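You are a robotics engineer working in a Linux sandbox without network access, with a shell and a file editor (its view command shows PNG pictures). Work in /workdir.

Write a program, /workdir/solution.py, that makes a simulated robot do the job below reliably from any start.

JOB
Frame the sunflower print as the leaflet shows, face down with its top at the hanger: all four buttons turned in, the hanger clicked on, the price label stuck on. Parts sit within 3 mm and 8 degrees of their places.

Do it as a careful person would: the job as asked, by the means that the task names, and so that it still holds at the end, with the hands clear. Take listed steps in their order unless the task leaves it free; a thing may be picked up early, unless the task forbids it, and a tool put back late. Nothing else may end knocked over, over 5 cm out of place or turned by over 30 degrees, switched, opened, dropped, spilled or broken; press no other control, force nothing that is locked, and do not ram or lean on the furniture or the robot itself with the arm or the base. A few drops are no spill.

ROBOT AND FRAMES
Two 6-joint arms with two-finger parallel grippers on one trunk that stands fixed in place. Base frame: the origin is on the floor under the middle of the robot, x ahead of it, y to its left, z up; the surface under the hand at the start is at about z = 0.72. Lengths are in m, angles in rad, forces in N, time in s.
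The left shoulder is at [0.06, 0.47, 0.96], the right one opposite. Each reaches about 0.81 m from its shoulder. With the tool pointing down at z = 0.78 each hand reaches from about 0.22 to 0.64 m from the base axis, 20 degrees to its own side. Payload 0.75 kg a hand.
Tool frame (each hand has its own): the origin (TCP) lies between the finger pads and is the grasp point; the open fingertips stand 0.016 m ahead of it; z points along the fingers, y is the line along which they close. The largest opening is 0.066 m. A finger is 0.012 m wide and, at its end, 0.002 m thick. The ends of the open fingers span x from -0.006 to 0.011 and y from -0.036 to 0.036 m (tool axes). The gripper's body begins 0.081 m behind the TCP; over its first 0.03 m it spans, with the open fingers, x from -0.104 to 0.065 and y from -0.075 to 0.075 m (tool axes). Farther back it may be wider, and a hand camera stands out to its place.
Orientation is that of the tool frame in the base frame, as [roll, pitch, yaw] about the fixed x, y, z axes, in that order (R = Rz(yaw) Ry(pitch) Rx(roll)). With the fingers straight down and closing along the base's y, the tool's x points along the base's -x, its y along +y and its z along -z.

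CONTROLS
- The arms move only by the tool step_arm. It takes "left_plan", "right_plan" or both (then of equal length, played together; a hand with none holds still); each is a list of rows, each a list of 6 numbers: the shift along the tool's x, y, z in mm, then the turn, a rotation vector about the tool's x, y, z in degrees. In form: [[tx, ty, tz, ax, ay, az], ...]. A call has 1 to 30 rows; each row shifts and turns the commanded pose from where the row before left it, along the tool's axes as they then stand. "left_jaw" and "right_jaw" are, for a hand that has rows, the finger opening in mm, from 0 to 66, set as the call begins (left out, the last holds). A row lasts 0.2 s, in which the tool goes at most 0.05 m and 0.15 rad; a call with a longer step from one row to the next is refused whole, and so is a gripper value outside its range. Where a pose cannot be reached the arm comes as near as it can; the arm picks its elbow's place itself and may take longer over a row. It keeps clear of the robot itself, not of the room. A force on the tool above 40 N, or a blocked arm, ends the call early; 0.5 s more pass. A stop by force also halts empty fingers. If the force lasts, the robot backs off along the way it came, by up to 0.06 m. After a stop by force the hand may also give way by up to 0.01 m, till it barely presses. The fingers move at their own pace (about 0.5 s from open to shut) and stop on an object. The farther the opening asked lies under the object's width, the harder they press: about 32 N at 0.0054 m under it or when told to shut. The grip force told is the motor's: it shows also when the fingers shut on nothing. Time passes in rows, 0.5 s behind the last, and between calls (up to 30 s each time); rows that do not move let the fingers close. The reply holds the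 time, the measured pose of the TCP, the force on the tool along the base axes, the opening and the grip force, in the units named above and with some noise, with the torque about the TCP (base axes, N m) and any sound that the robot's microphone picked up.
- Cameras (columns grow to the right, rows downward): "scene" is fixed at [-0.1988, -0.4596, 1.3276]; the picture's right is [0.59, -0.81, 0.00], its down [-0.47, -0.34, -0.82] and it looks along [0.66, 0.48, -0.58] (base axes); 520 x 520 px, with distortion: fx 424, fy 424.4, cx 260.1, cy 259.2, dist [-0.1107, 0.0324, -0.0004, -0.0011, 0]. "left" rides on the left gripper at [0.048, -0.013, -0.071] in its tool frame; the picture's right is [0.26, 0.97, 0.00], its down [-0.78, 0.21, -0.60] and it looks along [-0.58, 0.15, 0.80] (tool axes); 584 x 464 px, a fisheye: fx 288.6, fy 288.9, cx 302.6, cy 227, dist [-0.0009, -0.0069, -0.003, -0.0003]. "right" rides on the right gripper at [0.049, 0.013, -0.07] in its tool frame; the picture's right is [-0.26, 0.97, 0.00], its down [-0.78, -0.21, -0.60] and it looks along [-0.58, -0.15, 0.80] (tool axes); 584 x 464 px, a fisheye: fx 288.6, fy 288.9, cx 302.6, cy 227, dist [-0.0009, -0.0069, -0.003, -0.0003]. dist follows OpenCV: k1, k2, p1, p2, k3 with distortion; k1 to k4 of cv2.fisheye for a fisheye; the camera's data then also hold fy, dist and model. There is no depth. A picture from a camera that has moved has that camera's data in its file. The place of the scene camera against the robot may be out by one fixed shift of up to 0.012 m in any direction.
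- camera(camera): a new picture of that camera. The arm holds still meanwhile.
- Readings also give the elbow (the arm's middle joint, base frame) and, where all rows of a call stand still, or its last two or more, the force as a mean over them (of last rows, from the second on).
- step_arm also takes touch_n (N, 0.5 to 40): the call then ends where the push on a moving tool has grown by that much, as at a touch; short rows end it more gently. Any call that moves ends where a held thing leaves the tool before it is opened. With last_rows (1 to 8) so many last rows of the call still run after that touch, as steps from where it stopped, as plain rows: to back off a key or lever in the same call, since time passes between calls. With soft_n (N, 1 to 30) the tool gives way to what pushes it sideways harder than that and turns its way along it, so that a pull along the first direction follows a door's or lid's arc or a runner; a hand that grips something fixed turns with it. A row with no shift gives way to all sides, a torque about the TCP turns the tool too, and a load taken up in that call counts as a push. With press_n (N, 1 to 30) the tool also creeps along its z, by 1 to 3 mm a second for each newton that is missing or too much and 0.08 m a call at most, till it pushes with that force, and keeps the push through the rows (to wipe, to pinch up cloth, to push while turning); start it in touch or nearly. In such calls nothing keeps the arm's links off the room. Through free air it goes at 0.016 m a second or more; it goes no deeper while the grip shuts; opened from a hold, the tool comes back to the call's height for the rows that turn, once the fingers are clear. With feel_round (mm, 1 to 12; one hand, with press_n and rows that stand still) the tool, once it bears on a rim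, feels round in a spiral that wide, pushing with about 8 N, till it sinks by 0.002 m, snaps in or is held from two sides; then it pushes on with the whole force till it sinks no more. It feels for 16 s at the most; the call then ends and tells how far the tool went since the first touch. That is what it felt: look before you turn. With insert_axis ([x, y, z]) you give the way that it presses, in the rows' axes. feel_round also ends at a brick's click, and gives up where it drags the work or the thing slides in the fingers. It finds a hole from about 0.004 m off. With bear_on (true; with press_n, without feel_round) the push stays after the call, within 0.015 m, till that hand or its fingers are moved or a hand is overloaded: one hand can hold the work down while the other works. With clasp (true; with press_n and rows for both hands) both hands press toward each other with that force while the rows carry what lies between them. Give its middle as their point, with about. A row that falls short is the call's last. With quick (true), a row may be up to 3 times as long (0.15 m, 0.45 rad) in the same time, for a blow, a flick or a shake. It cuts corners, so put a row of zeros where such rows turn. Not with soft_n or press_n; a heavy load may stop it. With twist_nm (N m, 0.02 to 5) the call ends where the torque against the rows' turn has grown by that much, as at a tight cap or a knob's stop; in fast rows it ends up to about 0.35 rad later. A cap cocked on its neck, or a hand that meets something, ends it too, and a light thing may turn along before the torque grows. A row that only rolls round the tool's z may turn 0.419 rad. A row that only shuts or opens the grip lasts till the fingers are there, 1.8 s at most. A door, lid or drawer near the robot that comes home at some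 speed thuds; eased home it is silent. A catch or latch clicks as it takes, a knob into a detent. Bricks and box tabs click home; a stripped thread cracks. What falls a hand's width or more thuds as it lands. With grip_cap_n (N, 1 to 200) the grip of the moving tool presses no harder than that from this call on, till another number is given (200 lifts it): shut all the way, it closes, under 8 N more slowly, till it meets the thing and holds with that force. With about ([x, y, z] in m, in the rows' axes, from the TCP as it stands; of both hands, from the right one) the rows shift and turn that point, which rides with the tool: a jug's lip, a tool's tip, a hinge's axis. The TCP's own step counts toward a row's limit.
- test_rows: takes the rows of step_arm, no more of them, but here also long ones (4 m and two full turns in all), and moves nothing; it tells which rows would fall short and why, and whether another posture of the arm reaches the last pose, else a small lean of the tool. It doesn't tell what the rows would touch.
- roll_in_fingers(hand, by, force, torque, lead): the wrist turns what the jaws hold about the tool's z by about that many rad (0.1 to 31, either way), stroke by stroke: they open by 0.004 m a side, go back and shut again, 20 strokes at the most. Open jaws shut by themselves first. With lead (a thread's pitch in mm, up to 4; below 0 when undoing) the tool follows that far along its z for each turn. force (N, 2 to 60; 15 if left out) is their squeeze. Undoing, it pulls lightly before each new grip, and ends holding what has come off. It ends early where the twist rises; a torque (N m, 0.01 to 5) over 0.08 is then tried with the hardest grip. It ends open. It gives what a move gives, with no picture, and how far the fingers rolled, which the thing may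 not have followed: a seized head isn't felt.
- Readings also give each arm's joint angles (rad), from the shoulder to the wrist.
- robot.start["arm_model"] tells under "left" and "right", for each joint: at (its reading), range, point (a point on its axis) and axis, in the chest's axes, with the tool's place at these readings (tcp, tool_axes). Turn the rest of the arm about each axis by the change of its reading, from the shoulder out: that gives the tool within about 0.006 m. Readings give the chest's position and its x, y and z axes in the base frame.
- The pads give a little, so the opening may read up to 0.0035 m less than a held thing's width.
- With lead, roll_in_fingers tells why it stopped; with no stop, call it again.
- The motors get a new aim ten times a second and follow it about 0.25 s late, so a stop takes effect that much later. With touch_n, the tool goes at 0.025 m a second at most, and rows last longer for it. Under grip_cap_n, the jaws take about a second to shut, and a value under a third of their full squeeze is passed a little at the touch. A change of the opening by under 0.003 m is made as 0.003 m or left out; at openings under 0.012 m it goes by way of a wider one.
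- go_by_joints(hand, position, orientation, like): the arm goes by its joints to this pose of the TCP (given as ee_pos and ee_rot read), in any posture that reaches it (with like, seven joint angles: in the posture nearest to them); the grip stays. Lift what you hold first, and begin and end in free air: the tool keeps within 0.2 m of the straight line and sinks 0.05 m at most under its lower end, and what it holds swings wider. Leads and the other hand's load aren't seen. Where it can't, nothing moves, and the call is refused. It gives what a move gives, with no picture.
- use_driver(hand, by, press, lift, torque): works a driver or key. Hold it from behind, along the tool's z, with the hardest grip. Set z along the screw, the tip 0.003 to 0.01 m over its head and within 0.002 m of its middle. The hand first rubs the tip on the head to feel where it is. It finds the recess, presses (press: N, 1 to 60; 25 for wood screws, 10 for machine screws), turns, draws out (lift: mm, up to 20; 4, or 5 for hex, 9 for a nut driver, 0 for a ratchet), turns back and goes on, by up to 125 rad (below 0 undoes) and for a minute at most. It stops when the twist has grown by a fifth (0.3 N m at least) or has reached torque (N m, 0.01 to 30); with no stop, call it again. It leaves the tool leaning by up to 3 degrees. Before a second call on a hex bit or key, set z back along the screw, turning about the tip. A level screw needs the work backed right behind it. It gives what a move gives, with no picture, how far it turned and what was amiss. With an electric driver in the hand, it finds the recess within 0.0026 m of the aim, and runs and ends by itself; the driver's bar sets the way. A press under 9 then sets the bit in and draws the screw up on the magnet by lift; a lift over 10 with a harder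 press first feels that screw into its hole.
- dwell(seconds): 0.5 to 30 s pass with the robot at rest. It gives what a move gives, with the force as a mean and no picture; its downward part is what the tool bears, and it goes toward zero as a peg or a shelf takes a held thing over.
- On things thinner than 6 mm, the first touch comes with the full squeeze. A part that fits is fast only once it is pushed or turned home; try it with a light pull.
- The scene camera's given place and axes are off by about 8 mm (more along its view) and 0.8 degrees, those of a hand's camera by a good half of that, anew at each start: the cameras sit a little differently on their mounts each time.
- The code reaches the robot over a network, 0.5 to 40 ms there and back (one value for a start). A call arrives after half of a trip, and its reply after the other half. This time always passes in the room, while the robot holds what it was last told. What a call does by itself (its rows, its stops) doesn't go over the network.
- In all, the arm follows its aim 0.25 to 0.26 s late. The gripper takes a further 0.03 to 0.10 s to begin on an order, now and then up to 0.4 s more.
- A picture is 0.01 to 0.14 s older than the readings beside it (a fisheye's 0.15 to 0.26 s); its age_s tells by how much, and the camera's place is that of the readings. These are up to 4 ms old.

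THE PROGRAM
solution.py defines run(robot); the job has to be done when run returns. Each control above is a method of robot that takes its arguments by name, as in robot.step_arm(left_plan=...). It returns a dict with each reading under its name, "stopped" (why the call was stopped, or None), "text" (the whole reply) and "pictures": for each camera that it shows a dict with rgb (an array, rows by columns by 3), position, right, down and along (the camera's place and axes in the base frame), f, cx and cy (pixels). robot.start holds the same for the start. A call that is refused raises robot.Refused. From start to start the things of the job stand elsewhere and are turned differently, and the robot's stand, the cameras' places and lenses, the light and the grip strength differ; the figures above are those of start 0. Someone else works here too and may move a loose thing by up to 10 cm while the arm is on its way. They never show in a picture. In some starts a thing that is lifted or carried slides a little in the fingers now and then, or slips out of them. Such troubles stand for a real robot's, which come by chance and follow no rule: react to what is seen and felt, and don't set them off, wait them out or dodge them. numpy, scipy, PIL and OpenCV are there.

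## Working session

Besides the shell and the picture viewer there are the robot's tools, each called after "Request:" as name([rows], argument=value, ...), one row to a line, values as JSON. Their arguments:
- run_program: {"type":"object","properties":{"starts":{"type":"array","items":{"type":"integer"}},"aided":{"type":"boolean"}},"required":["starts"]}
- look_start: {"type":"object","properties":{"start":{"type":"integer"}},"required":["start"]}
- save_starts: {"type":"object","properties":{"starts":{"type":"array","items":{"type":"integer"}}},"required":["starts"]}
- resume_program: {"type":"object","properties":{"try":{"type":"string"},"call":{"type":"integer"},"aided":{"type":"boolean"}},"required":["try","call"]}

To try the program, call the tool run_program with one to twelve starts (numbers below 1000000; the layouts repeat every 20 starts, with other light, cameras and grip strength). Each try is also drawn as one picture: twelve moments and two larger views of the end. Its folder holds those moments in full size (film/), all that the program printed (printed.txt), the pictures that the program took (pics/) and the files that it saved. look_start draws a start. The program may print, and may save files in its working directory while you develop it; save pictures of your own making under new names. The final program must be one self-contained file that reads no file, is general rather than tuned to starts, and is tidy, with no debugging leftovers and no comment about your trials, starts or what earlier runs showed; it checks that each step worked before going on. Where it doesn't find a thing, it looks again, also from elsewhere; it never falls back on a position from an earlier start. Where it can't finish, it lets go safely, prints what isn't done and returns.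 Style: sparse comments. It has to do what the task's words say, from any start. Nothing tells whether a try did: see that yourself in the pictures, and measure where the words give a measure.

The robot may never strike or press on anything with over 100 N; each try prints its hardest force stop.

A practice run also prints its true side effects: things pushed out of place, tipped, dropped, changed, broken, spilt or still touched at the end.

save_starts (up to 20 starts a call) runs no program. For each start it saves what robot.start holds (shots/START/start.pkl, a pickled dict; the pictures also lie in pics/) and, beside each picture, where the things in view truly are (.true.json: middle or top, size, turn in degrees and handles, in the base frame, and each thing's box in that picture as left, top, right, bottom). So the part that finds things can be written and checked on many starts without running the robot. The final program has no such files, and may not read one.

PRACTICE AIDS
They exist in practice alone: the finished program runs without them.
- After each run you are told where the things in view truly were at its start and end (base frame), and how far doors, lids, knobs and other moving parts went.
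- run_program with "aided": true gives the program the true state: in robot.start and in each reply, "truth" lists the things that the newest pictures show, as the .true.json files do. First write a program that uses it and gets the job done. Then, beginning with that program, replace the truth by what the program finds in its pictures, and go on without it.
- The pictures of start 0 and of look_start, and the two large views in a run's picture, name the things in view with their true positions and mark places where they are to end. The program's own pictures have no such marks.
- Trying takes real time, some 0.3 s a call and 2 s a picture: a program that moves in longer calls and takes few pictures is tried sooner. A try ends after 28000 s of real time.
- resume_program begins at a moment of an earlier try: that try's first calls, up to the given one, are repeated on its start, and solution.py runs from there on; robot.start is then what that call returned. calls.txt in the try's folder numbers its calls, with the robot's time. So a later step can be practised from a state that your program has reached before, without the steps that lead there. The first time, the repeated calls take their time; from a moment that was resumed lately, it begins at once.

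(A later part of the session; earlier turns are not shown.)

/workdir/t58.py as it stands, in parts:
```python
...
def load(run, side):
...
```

Request:
run_program(starts=[262,263,264,265,266,267,268,269,270,271])

```text
start 262: the program ran to its end; ended at 1069 s after 474 calls; force stops 0; side effects: none; picture: runs/120_start262/film.png
truly, at the start (base frame, m): picture frame middle [0.43, -0.023, 0.728], turned -78.0 degrees; glass pane middle [0.439, 0.343, 0.802], turned -82.0 degrees; window mat middle [0.5, -0.309, 0.802], turned -88.0 degrees; sunflower print middle [0.567, 0.312, 0.802], turned -60.0 degrees; backing board middle [0.592, -0.295, 0.802], turned -85.0 degrees; price label middle [0.321, -0.341, 0.795], turned -110.0 degrees; picture hanger middle [0.301, 0.182, 0.725], turned 14.0 degrees; label feeder middle [0.364, -0.357, 0.757], turned -110.0 degrees; left turn button middle [0.42, 0.037, 0.741], turned to 0.0 degrees (shut 0.0, open 90.0); top turn button middle [0.357, -0.091, 0.741], turned to 0.0 degrees (shut 0.0, open 90.0); sheet holder middle [0.498, -0.309, 0.731], turned -88.0 degrees; right turn button middle [0.441, -0.083, 0.741], turned to 0.0 degrees (shut 0.0, open 90.0); sheet holder middle [0.592, -0.295, 0.731], turned -85.0 degrees; bottom turn button middle [0.51, 0.014, 0.741], turned to 0.0 degrees (shut 0.0, open 90.0); hanger block middle [0.34, 0.29, 0.729], turned -90.0 degrees
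truly, at the end (base frame, m): picture frame middle [0.475, -0.006, 0.728], turned -90.0 degrees; backing board middle [0.474, -0.006, 0.733], turned -90.0 degrees; price label middle [0.473, -0.005, 0.735], turned -90.0 degrees; picture hanger middle [0.383, -0.005, 0.738], turned 90.0 degrees; label feeder middle [0.364, -0.357, 0.757], turned -110.0 degrees; hanger block middle [0.34, 0.29, 0.729], turned -90.0 degrees; sheet holder middle [0.439, 0.344, 0.731], turned -79.0 degrees; sheet holder middle [0.497, -0.309, 0.731], turned -88.0 degrees; sheet holder middle [0.567, 0.313, 0.731], turned -60.0 degrees; sheet holder middle [0.591, -0.295, 0.731], turned -84.0 degrees; top turn button middle [0.399, -0.047, 0.741], turned to 90.0 degrees (shut 0.0, open 90.0); right turn button middle [0.463, -0.057, 0.741], turned to 90.0 degrees (shut 0.0, open 90.0)
truly, parts that move: left turn button turns from 0 (shut) to 90 (open) degrees: 0 at the start, 0 to 90 on the way, 90 at the end; top turn button turns from 0 (shut) to 90 (open) degrees: 0 at the start, 0 to 90 on the way, 90 at the end; right turn button turns from 0 (shut) to 90 (open) degrees: 0 at the start, 0 to 90 on the way, 90 at the end; bottom turn button turns from 0 (shut) to 90 (open) degrees: 0 at the start, 0 to 90 on the way, 90 at the end
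The print is framed.

start 263: the program ran to its end; ended at 1106 s after 540 calls; force stops 0; side effects: none; picture: runs/120_start263/film.png
truly, at the start (base frame, m): picture frame middle [0.437, 0.022, 0.728], turned -121.0 degrees; glass pane middle [0.461, 0.318, 0.802], turned -76.0 degrees; window mat middle [0.485, -0.332, 0.802], turned -99.0 degrees; sunflower print middle [0.61, 0.33, 0.802], turned -85.0 degrees; backing board middle [0.601, -0.265, 0.802], turned -89.0 degrees; price label middle [0.315, -0.295, 0.795], turned -93.0 degrees; picture hanger middle [0.308, 0.197, 0.725], turned -143.0 degrees; label feeder middle [0.361, -0.297, 0.757], turned -93.0 degrees; sheet holder middle [0.483, -0.331, 0.731], turned -99.0 degrees; sheet holder middle [0.601, -0.265, 0.731], turned -89.0 degrees; top turn button middle [0.337, 0.022, 0.741], turned to 0.0 degrees (shut 0.0, open 90.0); right turn button middle [0.404, -0.028, 0.741], turned to 0.0 degrees (shut 0.0, open 90.0); left turn button middle [0.47, 0.073, 0.741], turned to 0.0 degrees (shut 0.0, open 90.0); bottom turn button middle [0.521, -0.005, 0.741], turned to 0.0 degrees (shut 0.0, open 90.0); framing leaflet middle [0.763, -0.096, 0.853], turned -93.0 degrees; hanger block middle [0.34, 0.29, 0.729], turned -90.0 degrees
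truly, at the end (base frame, m): picture frame middle [0.472, -0.008, 0.728], turned -90.0 degrees; sunflower print middle [0.471, -0.008, 0.731], turned -90.0 degrees; backing board middle [0.472, -0.008, 0.733], turned -90.0 degrees; price label middle [0.473, -0.009, 0.735], turned -90.0 degrees; picture hanger middle [0.38, -0.007, 0.738], turned 90.0 degrees; label feeder middle [0.361, -0.298, 0.757], turned -93.0 degrees; hanger block middle [0.34, 0.29, 0.729], turned -90.0 degrees; sheet holder middle [0.461, 0.318, 0.731], turned -75.0 degrees; sheet holder middle [0.483, -0.332, 0.731], turned -100.0 degrees; sheet holder middle [0.612, 0.33, 0.731], turned -85.0 degrees; sheet holder middle [0.6, -0.266, 0.731], turned -89.0 degrees; top turn button middle [0.396, -0.049, 0.741], turned to 90.0 degrees (shut 0.0, open 90.0); right turn button middle [0.459, -0.059, 0.741], turned to 90.0 degrees (shut 0.0, open 90.0)
truly, parts that move: top turn button turns from 0 (shut) to 90 (open) degrees: 0 at the start, 0 to 90 on the way, 90 at the end; right turn button turns from 0 (shut) to 90 (open) degrees: 0 at the start, 0 to 90 on the way, 90 at the end; left turn button turns from 0 (shut) to 90 (open) degrees: 0 at the start, 0 to 90 on the way, 90 at the end; bottom turn button turns from 0 (shut) to 90 (open) degrees: 0 at the start, 0 to 90 on the way, 90 at the end
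The print is framed.

start 264: the program ran to its end; ended at 1082 s after 499 calls; force stops 0; side effects: none; picture: runs/120_start264/film.png
truly, at the start (base frame, m): picture frame middle [0.395, 0.071, 0.728], turned -77.0 degrees; glass pane middle [0.433, 0.318, 0.802], turned -70.0 degrees; window mat middle [0.536, -0.281, 0.802], turned -61.0 degrees; sunflower print middle [0.587, 0.333, 0.802], turned -126.0 degrees; backing board middle [0.657, -0.332, 0.802], turned -83.0 degrees; price label middle [0.319, -0.276, 0.795], turned -122.0 degrees; picture hanger middle [0.306, 0.211, 0.725], turned -42.0 degrees; left turn button middle [0.383, 0.13, 0.741], turned to 0.0 degrees (shut 0.0, open 90.0); top turn button middle [0.322, 0.001, 0.741], turned to 0.0 degrees (shut 0.0, open 90.0); right turn button middle [0.406, 0.011, 0.741], turned to 0.0 degrees (shut 0.0, open 90.0); bottom turn button middle [0.474, 0.109, 0.741], turned to 0.0 degrees (shut 0.0, open 90.0); hanger block middle [0.34, 0.29, 0.729], turned -90.0 degrees; sheet holder middle [0.435, 0.319, 0.731], turned -70.0 degrees
truly, at the end (base frame, m): picture frame middle [0.481, -0.012, 0.728], turned -90.0 degrees; sunflower print middle [0.48, -0.013, 0.731], turned -90.0 degrees; backing board middle [0.482, -0.012, 0.733], turned -90.0 degrees; price label middle [0.481, -0.012, 0.735], turned -90.0 degrees; picture hanger middle [0.39, -0.012, 0.738], turned 90.0 degrees; label feeder middle [0.357, -0.3, 0.757], turned -122.0 degrees; hanger block middle [0.34, 0.29, 0.729], turned -90.0 degrees; sheet holder middle [0.434, 0.319, 0.731], turned -70.0 degrees; sheet holder middle [0.534, -0.282, 0.731], turned -61.0 degrees; sheet holder middle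 [0.588, 0.332, 0.731], turned -126.0 degrees; sheet holder middle [0.633, -0.336, 0.731], turned -83.0 degrees; top turn button middle [0.405, -0.054, 0.741], turned to 90.0 degrees (shut 0.0, open 90.0); right turn button middle [0.469, -0.063, 0.741], turned to 90.0 degrees (shut 0.0, open 90.0)
truly, parts that move: left turn button turns from 0 (shut) to 90 (open) degrees: 0 at the start, 0 to 90 on the way, 90 at the end; top turn button turns from 0 (shut) to 90 (open) degrees: 0 at the start, 0 to 90 on the way, 90 at the end; right turn button turns from 0 (shut) to 90 (open) degrees: 0 at the start, 0 to 90 on the way, 90 at the end; bottom turn button turns from 0 (shut) to 90 (open) degrees: 0 at the start, 0 to 90 on the way, 90 at the end
The print is framed.

start 265: the program ran to its end; ended at 1028 s after 465 calls; force stops 0; side effects: none; picture: runs/120_start265/film.png
truly, at the start (base frame, m): picture frame middle [0.422, 0.068, 0.728], turned -71.0 degrees; glass pane middle [0.435, 0.322, 0.802], turned -102.0 degrees; window mat middle [0.495, -0.33, 0.802], turned -90.0 degrees; sunflower print middle [0.547, 0.344, 0.802], turned -95.0 degrees; backing board middle [0.597, -0.37, 0.802], turned -108.0 degrees; price label middle [0.318, -0.303, 0.795], turned -124.0 degrees; picture hanger middle [0.264, 0.163, 0.725], turned 61.0 degrees; left turn button middle [0.405, 0.126, 0.741], turned to 0.0 degrees (shut 0.0, open 90.0); top turn button middle [0.357, -0.008, 0.741], turned to 0.0 degrees (shut 0.0, open 90.0); label feeder middle [0.356, -0.328, 0.757], turned -124.0 degrees; right turn button middle [0.439, 0.01, 0.741], turned to 0.0 degrees (shut 0.0, open 90.0); bottom turn button middle [0.497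, 0.114, 0.741], turned to 0.0 degrees (shut 0.0, open 90.0); sheet holder middle [0.493, -0.33, 0.731], turned -90.0 degrees; hanger block middle [0.34, 0.29, 0.729], turned -90.0 degrees; sheet holder middle [0.437, 0.322, 0.731], turned -102.0 degrees; sheet holder middle [0.597, -0.37, 0.731], turned -108.0 degrees
truly, at the end (base frame, m): picture frame middle [0.482, -0.005, 0.728], turned -91.0 degrees; sunflower print middle [0.481, -0.006, 0.731], turned -91.0 degrees; backing board middle [0.482, -0.005, 0.733], turned -91.0 degrees; price label middle [0.482, -0.004, 0.735], turned -90.0 degrees; picture hanger middle [0.39, -0.004, 0.738], turned 89.0 degrees; label feeder middle [0.356, -0.328, 0.757], turned -124.0 degrees; hanger block middle [0.34, 0.29, 0.729], turned -90.0 degrees; sheet holder middle [0.434, 0.323, 0.731], turned -102.0 degrees; sheet holder middle [0.491, -0.331, 0.731], turned -90.0 degrees; sheet holder middle [0.551, 0.344, 0.731], turned -96.0 degrees; sheet holder middle [0.598, -0.37, 0.731], turned -109.0 degrees; top turn button middle [0.405, -0.046, 0.741], turned to 90.0 degrees (shut 0.0, open 90.0); right turn button middle [0.469, -0.056, 0.741], turned to 90.0 degrees (shut 0.0, open 90.0)
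truly, parts that move: left turn button turns from 0 (shut) to 90 (open) degrees: 0 at the start, 0 to 90 on the way, 90 at the end; top turn button turns from 0 (shut) to 90 (open) degrees: 0 at the start, 0 to 90 on the way, 90 at the end; right turn button turns from 0 (shut) to 90 (open) degrees: 0 at the start, 0 to 90 on the way, 90 at the end; bottom turn button turns from 0 (shut) to 90 (open) degrees: 0 at the start, 0 to 90 on the way, 90 at the end
The print is framed.

start 266: the program ran to its end; ended at 1016 s after 454 calls; force stops 0; side effects: none; picture: runs/120_start266/film.png
truly, at the start (base frame, m): picture frame middle [0.445, -0.082, 0.728], turned -29.0 degrees; glass pane middle [0.371, 0.345, 0.802], turned -79.0 degrees; window mat middle [0.439, -0.308, 0.802], turned -93.0 degrees; sunflower print middle [0.579, 0.309, 0.802], turned -83.0 degrees; backing board middle [0.527, -0.296, 0.802], turned -91.0 degrees; price label middle [0.255, -0.284, 0.795], turned -92.0 degrees; picture hanger middle [0.394, 0.122, 0.725], turned -97.0 degrees; label feeder middle [0.3, -0.286, 0.757], turned -92.0 degrees; top turn button middle [0.449, -0.183, 0.741], turned to 0.0 degrees (shut 0.0, open 90.0); sheet holder middle [0.437, -0.308, 0.731], turned -93.0 degrees; sheet holder middle [0.527, -0.296, 0.731], turned -91.0 degrees; right turn button middle [0.497, -0.114, 0.741], turned to 0.0 degrees (shut 0.0, open 90.0); left turn button middle [0.393, -0.051, 0.741], turned to 0.0 degrees (shut 0.0, open 90.0); bottom turn button middle [0.469, 0.002, 0.741], turned to 0.0 degrees (shut 0.0, open 90.0); hanger block middle [0.29, 0.29, 0.729], turned -90.0 degrees; sheet holder middle [0.372, 0.345, 0.731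], turned -79.0 degrees
truly, at the end (base frame, m): picture frame middle [0.478, -0.01, 0.728], turned -91.0 degrees; backing board middle [0.478, -0.01, 0.733], turned -91.0 degrees; price label middle [0.478, -0.01, 0.735], turned -92.0 degrees; picture hanger middle [0.387, -0.008, 0.738], turned 88.0 degrees; label feeder middle [0.3, -0.286, 0.757], turned -92.0 degrees; sheet holder middle [0.37, 0.345, 0.731], turned -80.0 degrees; hanger block middle [0.29, 0.29, 0.729], turned -90.0 degrees; sheet holder middle [0.437, -0.308, 0.731], turned -93.0 degrees; sheet holder middle [0.529, -0.296, 0.731], turned -89.0 degrees; sheet holder middle [0.581, 0.309, 0.731], turned -83.0 degrees; top turn button middle [0.402, -0.05, 0.741], turned to 90.0 degrees (shut 0.0, open 90.0); right turn button middle [0.465, -0.061, 0.741], turned to 90.0 degrees (shut 0.0, open 90.0)
truly, parts that move: top turn button turns from 0 (shut) to 90 (open) degrees: 0 at the start, 0 to 90 on the way, 90 at the end; right turn button turns from 0 (shut) to 90 (open) degrees: 0 at the start, 0 to 90 on the way, 90 at the end; left turn button turns from 0 (shut) to 90 (open) degrees: 0 at the start, 0 to 90 on the way, 90 at the end; bottom turn button turns from 0 (shut) to 90 (open) degrees: 0 at the start, 0 to 90 on the way, 90 at the end
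The print is framed.

start 267: the program ran to its end; ended at 1085 s after 479 calls; force stops 0; side effects: none; picture: runs/120_start267/film.png
truly, at the start (base frame, m): picture frame middle [0.476, 0.002, 0.728], turned -82.0 degrees; glass pane middle [0.496, 0.304, 0.802], turned -83.0 degrees; window mat middle [0.516, -0.334, 0.802], turned -114.0 degrees; sunflower print middle [0.634, 0.315, 0.802], turned -107.0 degrees; backing board middle [0.732, -0.311, 0.802], turned -99.0 degrees; price label middle [0.31, -0.364, 0.795], turned -81.0 degrees; picture hanger middle [0.311, 0.279, 0.725], turned -180.0 degrees; left turn button middle [0.47, 0.062, 0.741], turned to 0.0 degrees (shut 0.0, open 90.0); label feeder middle [0.355, -0.357, 0.757], turned -81.0 degrees; hanger block middle [0.39, 0.24, 0.729], turned -90.0 degrees; top turn button middle [0.398, -0.061, 0.741], turned to 0.0 degrees (shut 0.0, open 90.0); right turn button middle [0.482, -0.058, 0.741], turned to 0.0 degrees (shut 0.0, open 90.0); bottom turn button middle [0.558, 0.033, 0.741], turned to 0.0 degrees (shut 0.0, open 90.0); sheet holder middle [0.515, -0.333, 0.731], turned -114.0 degrees; sheet holder middle [0.497, 0.304, 0.731], turned -83.0 degrees
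truly, at the end (base frame, m): picture frame middle [0.479, -0.005, 0.728], turned -90.0 degrees; backing board middle [0.478, -0.005, 0.733], turned -89.0 degrees; price label middle [0.478, -0.004, 0.735], turned -90.0 degrees; picture hanger middle [0.387, -0.006, 0.738], turned 90.0 degrees; label feeder middle [0.355, -0.357, 0.757], turned -81.0 degrees; hanger block middle [0.39, 0.24, 0.729], turned -90.0 degrees; sheet holder middle [0.498, 0.305, 0.731], turned -83.0 degrees; sheet holder middle [0.515, -0.334, 0.731], turned -115.0 degrees; top turn button middle [0.403, -0.048, 0.741], turned to 90.0 degrees (shut 0.0, open 90.0); sheet holder middle [0.633, 0.316, 0.731], turned -107.0 degrees; right turn button middle [0.467, -0.056, 0.741], turned to 90.0 degrees (shut 0.0, open 90.0)
truly, parts that move: left turn button turns from 0 (shut) to 90 (open) degrees: 0 at the start, 0 to 90 on the way, 90 at the end; top turn button turns from 0 (shut) to 90 (open) degrees: 0 at the start, 0 to 90 on the way, 90 at the end; right turn button turns from 0 (shut) to 90 (open) degrees: 0 at the start, 0 to 90 on the way, 90 at the end; bottom turn button turns from 0 (shut) to 90 (open) degrees: 0 at the start, 0 to 90 on the way, 90 at the end
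The print is framed.

start 268: the program ran to its end; ended at 1386 s after 667 calls; force stops 0; side effects: none; picture: runs/120_start268/film.png
truly, at the start (base frame, m): picture frame middle [0.45, 0.025, 0.728], turned -52.0 degrees; glass pane middle [0.452, 0.32, 0.802], turned -80.0 degrees; window mat middle [0.464, -0.268, 0.802], turned -90.0 degrees; sunflower print middle [0.642, 0.24, 0.802], turned -101.0 degrees; backing board middle [0.585, -0.281, 0.802], turned -87.0 degrees; price label middle [0.297, -0.316, 0.795], turned -103.0 degrees; picture hanger middle [0.432, 0.187, 0.725], turned -12.0 degrees; label feeder middle [0.341, -0.327, 0.757], turned -103.0 degrees; sheet holder middle [0.462, -0.268, 0.731], turned -90.0 degrees; left turn button middle [0.414, 0.074, 0.741], turned to 0.0 degrees (shut 0.0, open 90.0); bottom turn button middle [0.505, 0.093, 0.741], turned to 0.0 degrees (shut 0.0, open 90.0); sheet holder middle [0.585, -0.281, 0.731], turned -87.0 degrees; hanger block middle [0.34, 0.29, 0.729], turned -90.0 degrees; top turn button middle [0.414, -0.069, 0.741], turned to 0.0 degrees (shut 0.0, open 90.0); right turn button middle [0.485, -0.024, 0.741], turned to 0.0 degrees (shut 0.0, open 90.0); sheet holder middle [0.453, 0.32, 0.731], turned -80.0 degrees
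truly, at the end (base frame, m): picture frame middle [0.485, 0.006, 0.728], turned -89.0 degrees; sunflower print middle [0.485, 0.006, 0.731], turned -89.0 degrees; backing board middle [0.485, 0.005, 0.733], turned -89.0 degrees; price label middle [0.485, 0.005, 0.735], turned -89.0 degrees; picture hanger middle [0.394, 0.005, 0.738], turned 91.0 degrees; label feeder middle [0.341, -0.327, 0.757], turned -103.0 degrees; hanger block middle [0.34, 0.29, 0.729], turned -90.0 degrees; sheet holder middle [0.452, 0.32, 0.731], turned -80.0 degrees; sheet holder middle [0.46, -0.268, 0.731], turned -91.0 degrees; sheet holder middle [0.584, -0.281, 0.731], turned -86.0 degrees; sheet holder middle [0.616, 0.249, 0.731], turned -100.0 degrees; top turn button middle [0.41, -0.037, 0.741], turned to 90.0 degrees (shut 0.0, open 90.0); right turn button middle [0.474, -0.045, 0.741], turned to 90.0 degrees (shut 0.0, open 90.0)
truly, parts that move: left turn button turns from 0 (shut) to 90 (open) degrees: 0 at the start, 0 to 90 on the way, 90 at the end; bottom turn button turns from 0 (shut) to 90 (open) degrees: 0 at the start, 0 to 90 on the way, 90 at the end; top turn button turns from 0 (shut) to 90 (open) degrees: 0 at the start, 0 to 90 on the way, 90 at the end; right turn button turns from 0 (shut) to 90 (open) degrees: 0 at the start, 0 to 90 on the way, 90 at the end
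The print is framed.

start 269: the program ran to its end; ended at 1109 s after 543 calls; force stops 0; side effects: none; picture: runs/120_start269/film.png
truly, at the start (base frame, m): picture frame middle [0.379, -0.011, 0.728], turned -56.0 degrees; glass pane middle [0.441, 0.328, 0.802], turned -109.0 degrees; window mat middle [0.584, -0.29, 0.802], turned -83.0 degrees; sunflower print middle [0.581, 0.412, 0.802], turned -66.0 degrees; backing board middle [0.632, -0.136, 0.802], turned -102.0 degrees; price label middle [0.307, -0.269, 0.795], turned -114.0 degrees; picture hanger middle [0.283, 0.252, 0.725], turned -67.0 degrees; label feeder middle [0.349, -0.288, 0.757], turned -114.0 degrees; top turn button middle [0.337, -0.102, 0.741], turned to 0.0 degrees (shut 0.0, open 90.0); left turn button middle [0.347, 0.041, 0.741], turned to 0.0 degrees (shut 0.0, open 90.0); right turn button middle [0.411, -0.062, 0.741], turned to 0.0 degrees (shut 0.0, open 90.0); bottom turn button middle [0.439, 0.053, 0.741], turned to 0.0 degrees (shut 0.0, open 90.0); sheet holder middle [0.583, -0.29, 0.731], turned -83.0 degrees; sheet holder middle [0.632, -0.136, 0.731], turned -102.0 degrees; hanger block middle [0.34, 0.34, 0.729], turned -90.0 degrees; sheet holder middle [0.443, 0.327, 0.731], turned -109.0 degrees
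truly, at the end (base frame, m): picture frame middle [0.477, -0.003, 0.728], turned -89.0 degrees; backing board middle [0.477, -0.003, 0.733], turned -89.0 degrees; price label middle [0.477, -0.005, 0.735], turned -89.0 degrees; picture hanger middle [0.386, -0.004, 0.738], turned 91.0 degrees; label feeder middle [0.349, -0.288, 0.757], turned -114.0 degrees; hanger block middle [0.34, 0.34, 0.729], turned -90.0 degrees; sheet holder middle [0.442, 0.327, 0.731], turned -109.0 degrees; sheet holder middle [0.583, 0.413, 0.731], turned -66.0 degrees; sheet holder middle [0.582, -0.29, 0.731], turned -82.0 degrees; top turn button middle [0.402, -0.046, 0.741], turned to 90.0 degrees (shut 0.0, open 90.0); right turn button middle [0.466, -0.054, 0.741], turned to 90.0 degrees (shut 0.0, open 90.0)
truly, parts that move: top turn button turns from 0 (shut) to 90 (open) degrees: 0 at the start, 0 to 90 on the way, 90 at the end; left turn button turns from 0 (shut) to 90 (open) degrees: 0 at the start, 0 to 90 on the way, 90 at the end; right turn button turns from 0 (shut) to 90 (open) degrees: 0 at the start, 0 to 90 on the way, 90 at the end; bottom turn button turns from 0 (shut) to 90 (open) degrees: 0 at the start, 0 to 90 on the way, 90 at the end
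The print is framed.

start 270: the program ran to its end; ended at 1106 s after 497 calls; force stops 0; side effects: none; picture: runs/120_start270/film.png
truly, at the start (base frame, m): picture frame middle [0.447, -0.045, 0.728], turned -76.0 degrees; glass pane middle [0.445, 0.341, 0.802], turned -117.0 degrees; window mat middle [0.486, -0.365, 0.802], turned -77.0 degrees; sunflower print middle [0.619, 0.322, 0.802], turned -86.0 degrees; backing board middle [0.618, -0.326, 0.802], turned -67.0 degrees; price label middle [0.284, -0.335, 0.795], turned -74.0 degrees; picture hanger middle [0.283, 0.167, 0.725], turned 175.0 degrees; left turn button middle [0.435, 0.014, 0.741], turned to 0.0 degrees (shut 0.0, open 90.0); label feeder middle [0.327, -0.323, 0.757], turned -74.0 degrees; top turn button middle [0.377, -0.116, 0.741], turned to 0.0 degrees (shut 0.0, open 90.0); bottom turn button middle [0.526, -0.005, 0.741], turned to 0.0 degrees (shut 0.0, open 90.0); right turn button middle [0.46, -0.105, 0.741], turned to 0.0 degrees (shut 0.0, open 90.0); sheet holder middle [0.484, -0.366, 0.731], turned -77.0 degrees; hanger block middle [0.34, 0.29, 0.729], turned -90.0 degrees; sheet holder middle [0.446, 0.341, 0.731], turned -117.0 degrees; sheet holder middle [0.618, -0.326, 0.731], turned -67.0 degrees
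truly, at the end (base frame, m): picture frame middle [0.48, -0.009, 0.728], turned -91.0 degrees; sunflower print middle [0.479, -0.009, 0.731], turned -91.0 degrees; backing board middle [0.48, -0.009, 0.733], turned -91.0 degrees; price label middle [0.481, -0.009, 0.735], turned -91.0 degrees; picture hanger middle [0.388, -0.008, 0.738], turned 89.0 degrees; label feeder middle [0.327, -0.323, 0.757], turned -74.0 degrees; hanger block middle [0.34, 0.29, 0.729], turned -90.0 degrees; sheet holder middle [0.446, 0.341, 0.731], turned -119.0 degrees; sheet holder middle [0.485, -0.367, 0.731], turned -76.0 degrees; sheet holder middle [0.622, 0.322, 0.731], turned -86.0 degrees; sheet holder middle [0.617, -0.327, 0.731], turned -68.0 degrees; top turn button middle [0.403, -0.05, 0.741], turned to 90.0 degrees (shut 0.0, open 90.0); right turn button middle [0.467, -0.06, 0.741], turned to 90.0 degrees (shut 0.0, open 90.0)
truly, parts that move: left turn button turns from 0 (shut) to 90 (open) degrees: 0 at the start, 0 to 90 on the way, 90 at the end; top turn button turns from 0 (shut) to 90 (open) degrees: 0 at the start, 0 to 90 on the way, 90 at the end; bottom turn button turns from 0 (shut) to 90 (open) degrees: 0 at the start, 0 to 90 on the way, 90 at the end; right turn button turns from 0 (shut) to 90 (open) degrees: 0 at the start, 0 to 90 on the way, 90 at the end
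Trying again, since the right button is not seen.
The print is framed.

start 271: the program ran to its end; ended at 1152 s after 509 calls; force stops 0; side effects: none; picture: runs/120_start271/film.png
truly, at the start (base frame, m): picture frame middle [0.402, -0.059, 0.728], turned -96.0 degrees; glass pane middle [0.466, 0.332, 0.802], turned -76.0 degrees; window mat middle [0.538, -0.273, 0.802], turned -103.0 degrees; sunflower print middle [0.564, 0.32, 0.802], turned -90.0 degrees; backing board middle [0.653, -0.287, 0.802], turned -70.0 degrees; price label middle [0.269, -0.266, 0.795], turned -93.0 degrees; picture hanger middle [0.381, 0.207, 0.725], turned 115.0 degrees; left turn button middle [0.411, 0.001, 0.741], turned to 0.0 degrees (shut 0.0, open 90.0); top turn button middle [0.311, -0.101, 0.741], turned to 0.0 degrees (shut 0.0, open 90.0); bottom turn button middle [0.489, -0.049, 0.741], turned to 0.0 degrees (shut 0.0, open 90.0); right turn button middle [0.393, -0.119, 0.741], turned to 0.0 degrees (shut 0.0, open 90.0); hanger block middle [0.34, 0.29, 0.729], turned -90.0 degrees; sheet holder middle [0.467, 0.332, 0.731], turned -76.0 degrees; sheet holder middle [0.565, 0.32, 0.731], turned -90.0 degrees; label feeder middle [0.314, -0.268, 0.757], turned -93.0 degrees
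truly, at the end (base frame, m): picture frame middle [0.472, -0.001, 0.728], turned -90.0 degrees; sunflower print middle [0.471, -0.001, 0.731], turned -90.0 degrees; backing board middle [0.472, -0.001, 0.733], turned -90.0 degrees; price label middle [0.471, -0.003, 0.735], turned -90.0 degrees; picture hanger middle [0.38, -0.001, 0.738], turned 90.0 degrees; label feeder middle [0.314, -0.268, 0.757], turned -93.0 degrees; hanger block middle [0.34, 0.29, 0.729], turned -90.0 degrees; sheet holder middle [0.467, 0.332, 0.731], turned -75.0 degrees; sheet holder middle [0.532, -0.271, 0.731], turned -101.0 degrees; sheet holder middle [0.565, 0.32, 0.731], turned -90.0 degrees; sheet holder middle [0.622, -0.298, 0.731], turned -75.0 degrees; top turn button middle [0.396, -0.043, 0.741], turned to 90.0 degrees (shut 0.0, open 90.0); right turn button middle [0.46, -0.052, 0.741], turned to 90.0 degrees (shut 0.0, open 90.0)
truly, parts that move: left turn button turns from 0 (shut) to 90 (open) degrees: 0 at the start, 0 to 90 on the way, 90 at the end; top turn button turns from 0 (shut) to 90 (open) degrees: 0 at the start, 0 to 90 on the way, 90 at the end; bottom turn button turns from 0 (shut) to 90 (open) degrees: 0 at the start, 0 to 90 on the way, 90 at the end; right turn button turns from 0 (shut) to 90 (open) degrees: 0 at the start, 0 to 90 on the way, 90 at the end
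The print is framed.
```

```bash
cd /workdir && cat meas.py | head -50; python meas.py 120; ls runs/120_start262 runs/120_start262/film
```

```text
import sys, glob, json, importlib.util, numpy as np, cv2
spec=importlib.util.spec_from_file_location('s','/workdir/cand1.py'); s=importlib.util.module_from_spec(spec); spec.loader.exec_module(s)
MM,DEG=s.MM,s.DEG
def view(f):
    j=json.load(open(f[:-3]+'json')); v=s.View.__new__(s.View)
    v.focal=np.array([j['f'],j.get('fy',j['f'])]); v.centre=np.array([j['cx'],j['cy']]); v.bend=np.r_[j['dist'][3::-1],1.0]
    v.rgb=cv2.imread(f)[...,::-1].astype(np.float32); v.pose=s.camera_pose(j)
    m=np.zeros(v.rgb.shape[:2],np.uint8); cv2.circle(m,(292,232),285,1,-1); v.free=m>0
    px=v.rgb[v.free]+1; w=px[(px[:,2]<0.7*px[:,0])&(px[:,1]>120)&(px[:,1]>0.72*px[:,0])]
    v.rgb*=np.float32(s.WOOD/np.median(w,0)); return v
for d in sorted(glob.glob('/workdir/runs/%s_start*'%sys.argv[1])):
    out=[]
    for f in sorted(glob.glob(d+'/pics/*.png'))[-3:]:
        v=view(f); job=type('J',(),{})(); fr=s.Frame(); fr.filled=[s.Sheet('',t,0,0) for t in (2,2,2,3)]
        fr.pose=s.HANGING
        sc,fr.pose=s.search(fr,[v],fr.centre,0.06,np.arange(-110,-69,3)*DEG,3*MM,0.1)
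        s.fit(fr,[v],s.LOOSE,(12,8,5,3,2,1.5)); sh=s.fit(fr,[v],s.LOOSE,(3,2,1.5))
        lb=s.Label(); fits=[]
        for y in (0,-3,3):
            for rs in ((12,8,5,3,2),(5,3,2)):
                lb.pose=fr.pose@s.shift(0,y*MM,fr.floor+0.3*MM)
                fits.append((s.fit(lb,[v],[5*MM,5*MM,0.3*MM,0.01,0.01,0.1],rs),s.change(fr.pose,lb.pose)))
        ls,m=max(fits,key=lambda o:o[0])
        if sh>0.5 and ls>0.8: out.append([m[0]/MM,m[1]/MM,m[5]/DEG,sh])
    out=np.array(out); mean=out.mean(0) if len(out) else np.full(3,np.nan)
    print(d[-3:],'mean',mean[:3].round(1),'off %.1f'%np.hypot(*mean[:2]),out[:,[0,1,3]].round(2).tolist() if len(out) else '')
262 mean [-0.4 -1.7 -0.2] off 1.7 [[-0.12, -1.95, 0.89], [-0.46, -1.58, 0.96], [-0.68, -1.53, 1.0]]
263 mean [ 1.4  1.2 -0.1] off 1.8 [[1.48, 1.01, 0.92], [1.36, 1.43, 0.95], [1.21, 1.18, 0.98]]
264 mean [-0.5 -0.5  0.1] off 0.7 [[-0.41, -0.7, 0.91], [-0.43, -0.3, 0.87], [-0.65, -0.4, 0.97]]
265 mean [-1.   0.   0.3] off 1.0 [[-0.95, -0.29, 0.89], [-0.99, 0.18, 0.86], [-1.07, 0.15, 0.89]]
266 mean [ 0.2 -0.5 -0.1] off 0.5 [[0.5, -0.63, 0.88], [0.25, -0.35, 0.99], [-0.06, -0.45, 0.99]]
267 mean [-1.  -1.1 -0.2] off 1.5 [[-0.72, -1.26, 0.91], [-1.11, -0.93, 0.98], [-1.18, -1.0, 0.94]]
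268 mean [ 0.6 -0.3 -0. ] off 0.6 [[0.64, -0.43, 0.93], [0.71, -0.09, 0.99], [0.41, -0.24, 0.97]]
269 mean [ 2.1 -0.5  0.1] off 2.2 [[2.05, -0.68, 0.94], [2.2, -0.41, 0.92], [2.07, -0.49, 0.96]]
270 mean [-0.2  0.9  0.1] off 0.9 [[0.15, 0.61, 0.86], [-0.39, 1.08, 0.92], [-0.47, 0.99, 0.89]]
271 mean [ 2.1 -1.1  0.2] off 2.4 [[2.14, -1.28, 0.85], [2.15, -1.05, 0.94], [2.09, -1.04, 0.92]]
runs/120_start262:
calls.txt
film
film.png
pics
printed.txt
solution.py

runs/120_start262/film:
00_0s.png
01_41s.png
02_71s.png
03_117s.png
04_176s.png
05_223s.png
06_332s.png
07_426s.png
08_596s.png
09_826s.png
10_923s.png
11_1069s.png
```

```bash
cd /workdir && python - <<'E'
import glob,cv2,numpy as np
ims=[]
for d in sorted(glob.glob('runs/120_start*')):
    f=sorted(glob.glob(d+'/pics/*.png'))[-1]; im=cv2.imread(f)
    im=cv2.resize(im[40:400,110:470],(300,300),interpolation=cv2.INTER_AREA); cv2.putText(im,d[-3:],(4,18),0,0.6,(0,0,255),2); ims.append(im)
cv2.imwrite('v/a.png',np.vstack([np.hstack(ims[:5]),np.hstack(ims[5:])]))
E
grep -n "camera" runs/120_start270/calls.txt | wc -l; ls runs/120_start270/pics | head -3; python meas.py 115 | cut -c1-50
```

```text
104
000_left.json
000_left.png
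000_right.json
252 mean [ 0.9 -0.2  0.1] off 0.9 [[1.35, -0.51, 0
253 mean [ 0.1 -1.1  0.2] off 1.1 [[0.12, -1.29, 0
254 mean [-0.2 -0.5 -0.2] off 0.5 [[-0.11, -0.58, 
255 mean [-0.6  0.3  0.3] off 0.7 [[-0.41, 0.18, 0
256 mean [-1.2 -0.9  0.4] off 1.5 [[-1.07, -1.09, 
257 mean [ 0.9  0.2 -0.2] off 0.9 [[1.22, 0.01, 0.
258 mean [-0.5 -0.1 -0.4] off 0.5 [[-0.12, -0.26, 
259 mean [-0.  -2.4  0.2] off 2.4 [[0.3, -2.52, 0.
260 mean [nan nan nan] off nan 
261 mean [-0.6 -0.4  0.1] off 0.7 [[-0.44, -0.61, 
```

View /workdir/v/a.png

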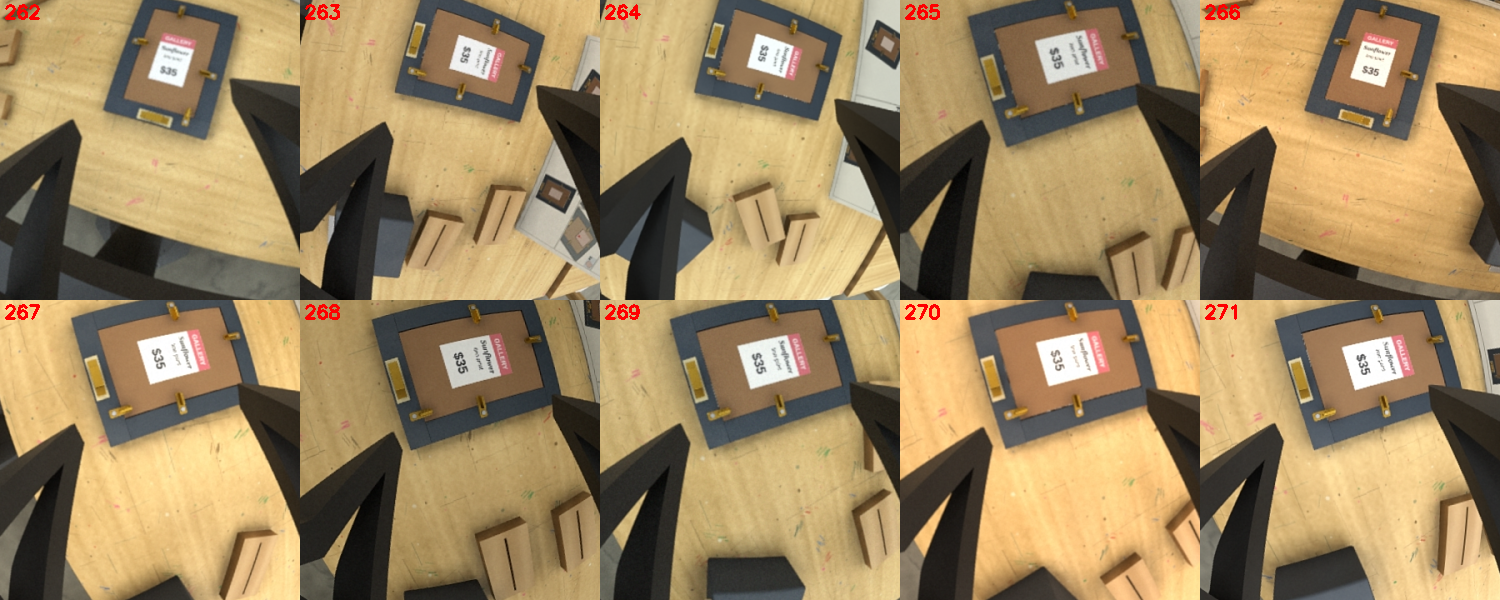

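```bash
cd /workdir && ls v | head -50; ls runs | head -12; ls runs/00[1-4]_start*/pics | head -60
```

```text
a.png
b.png
buttons.pkl
c.png
hanger.pkl
labels.json
002_start3
003_start13
004_start13
005_start13
006_start13
007_start13
008_start13
009_start0
009_start6
010_start0
010_start13
010_start27
runs/002_start3/pics:
000_left.json
000_left.png
000_right.json
000_right.png
000_scene.json
000_scene.png

runs/003_start13/pics:
000_left.json
000_left.png
000_right.json
000_right.png
000_scene.json
000_scene.png
006_left.json
006_left.png

runs/004_start13/pics:
000_left.json
000_left.png
000_right.json
000_right.png
000_scene.json
000_scene.png
003_left.json
003_left.png
006_left.json
006_left.png
008_left.json
008_left.png
012_right.json
012_right.png
014_right.json
014_right.png
016_right.json
016_right.png
021_right.json
021_right.png
026_left.json
026_left.png
029_left.json
029_left.png
032_left.json
032_left.png
034_left.json
034_left.png
038_left.json
038_left.png
040_left.json
040_left.png
```

```bash
cd /workdir && python - <<'E'
import glob,json,numpy as np,cv2
out=[]
for f in glob.glob('runs/0[0-2]*_start*/pics/*t.json'):
    if 'true' in f: continue
    j=json.load(open(f))
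    if 'position' not in j: continue
    p=np.array(j['position']); a=np.array(j['along']); t=np.array([0.76,0,0.85])-p; d=np.linalg.norm(t)
    if a@t/d>0.85 and a[0]>0.5: out.append((round(d,2),round(a@t/d,2),f))
for o in sorted(out)[:12]: print(o)
E
```

```text
(np.float64(0.27), np.float64(0.96), 'runs/004_start13/pics/014_right.json')
(np.float64(0.29), np.float64(0.92), 'runs/004_start13/pics/016_right.json')
(np.float64(0.29), np.float64(0.99), 'runs/004_start13/pics/008_left.json')
(np.float64(0.31), np.float64(0.88), 'runs/004_start13/pics/006_left.json')
(np.float64(0.31), np.float64(0.92), 'runs/004_start13/pics/012_right.json')
(np.float64(0.33), np.float64(0.85), 'runs/004_start13/pics/003_left.json')
(np.float64(0.34), np.float64(0.92), 'runs/026_start15/pics/368_left.json')
(np.float64(0.35), np.float64(0.97), 'runs/024_start15/pics/225_right.json')
(np.float64(0.35), np.float64(0.98), 'runs/024_start12/pics/216_right.json')
(np.float64(0.36), np.float64(0.98), 'runs/003_start13/pics/006_left.json')
(np.float64(0.4), np.float64(0.89), 'runs/016_start7/pics/254_right.json')
(np.float64(0.4), np.float64(0.89), 'runs/019_start7/pics/220_right.json')
```

```bash
cd /workdir && python - <<'E'
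import cv2,numpy as np
ims=[cv2.resize(cv2.imread('runs/004_start13/pics/%s.png'%n),None,fx=1.7,fy=1.7,interpolation=cv2.INTER_CUBIC) for n in ('014_right','008_left')]
cv2.imwrite('v/a.png',np.hstack(ims))
E
```

```text
(no output)
```

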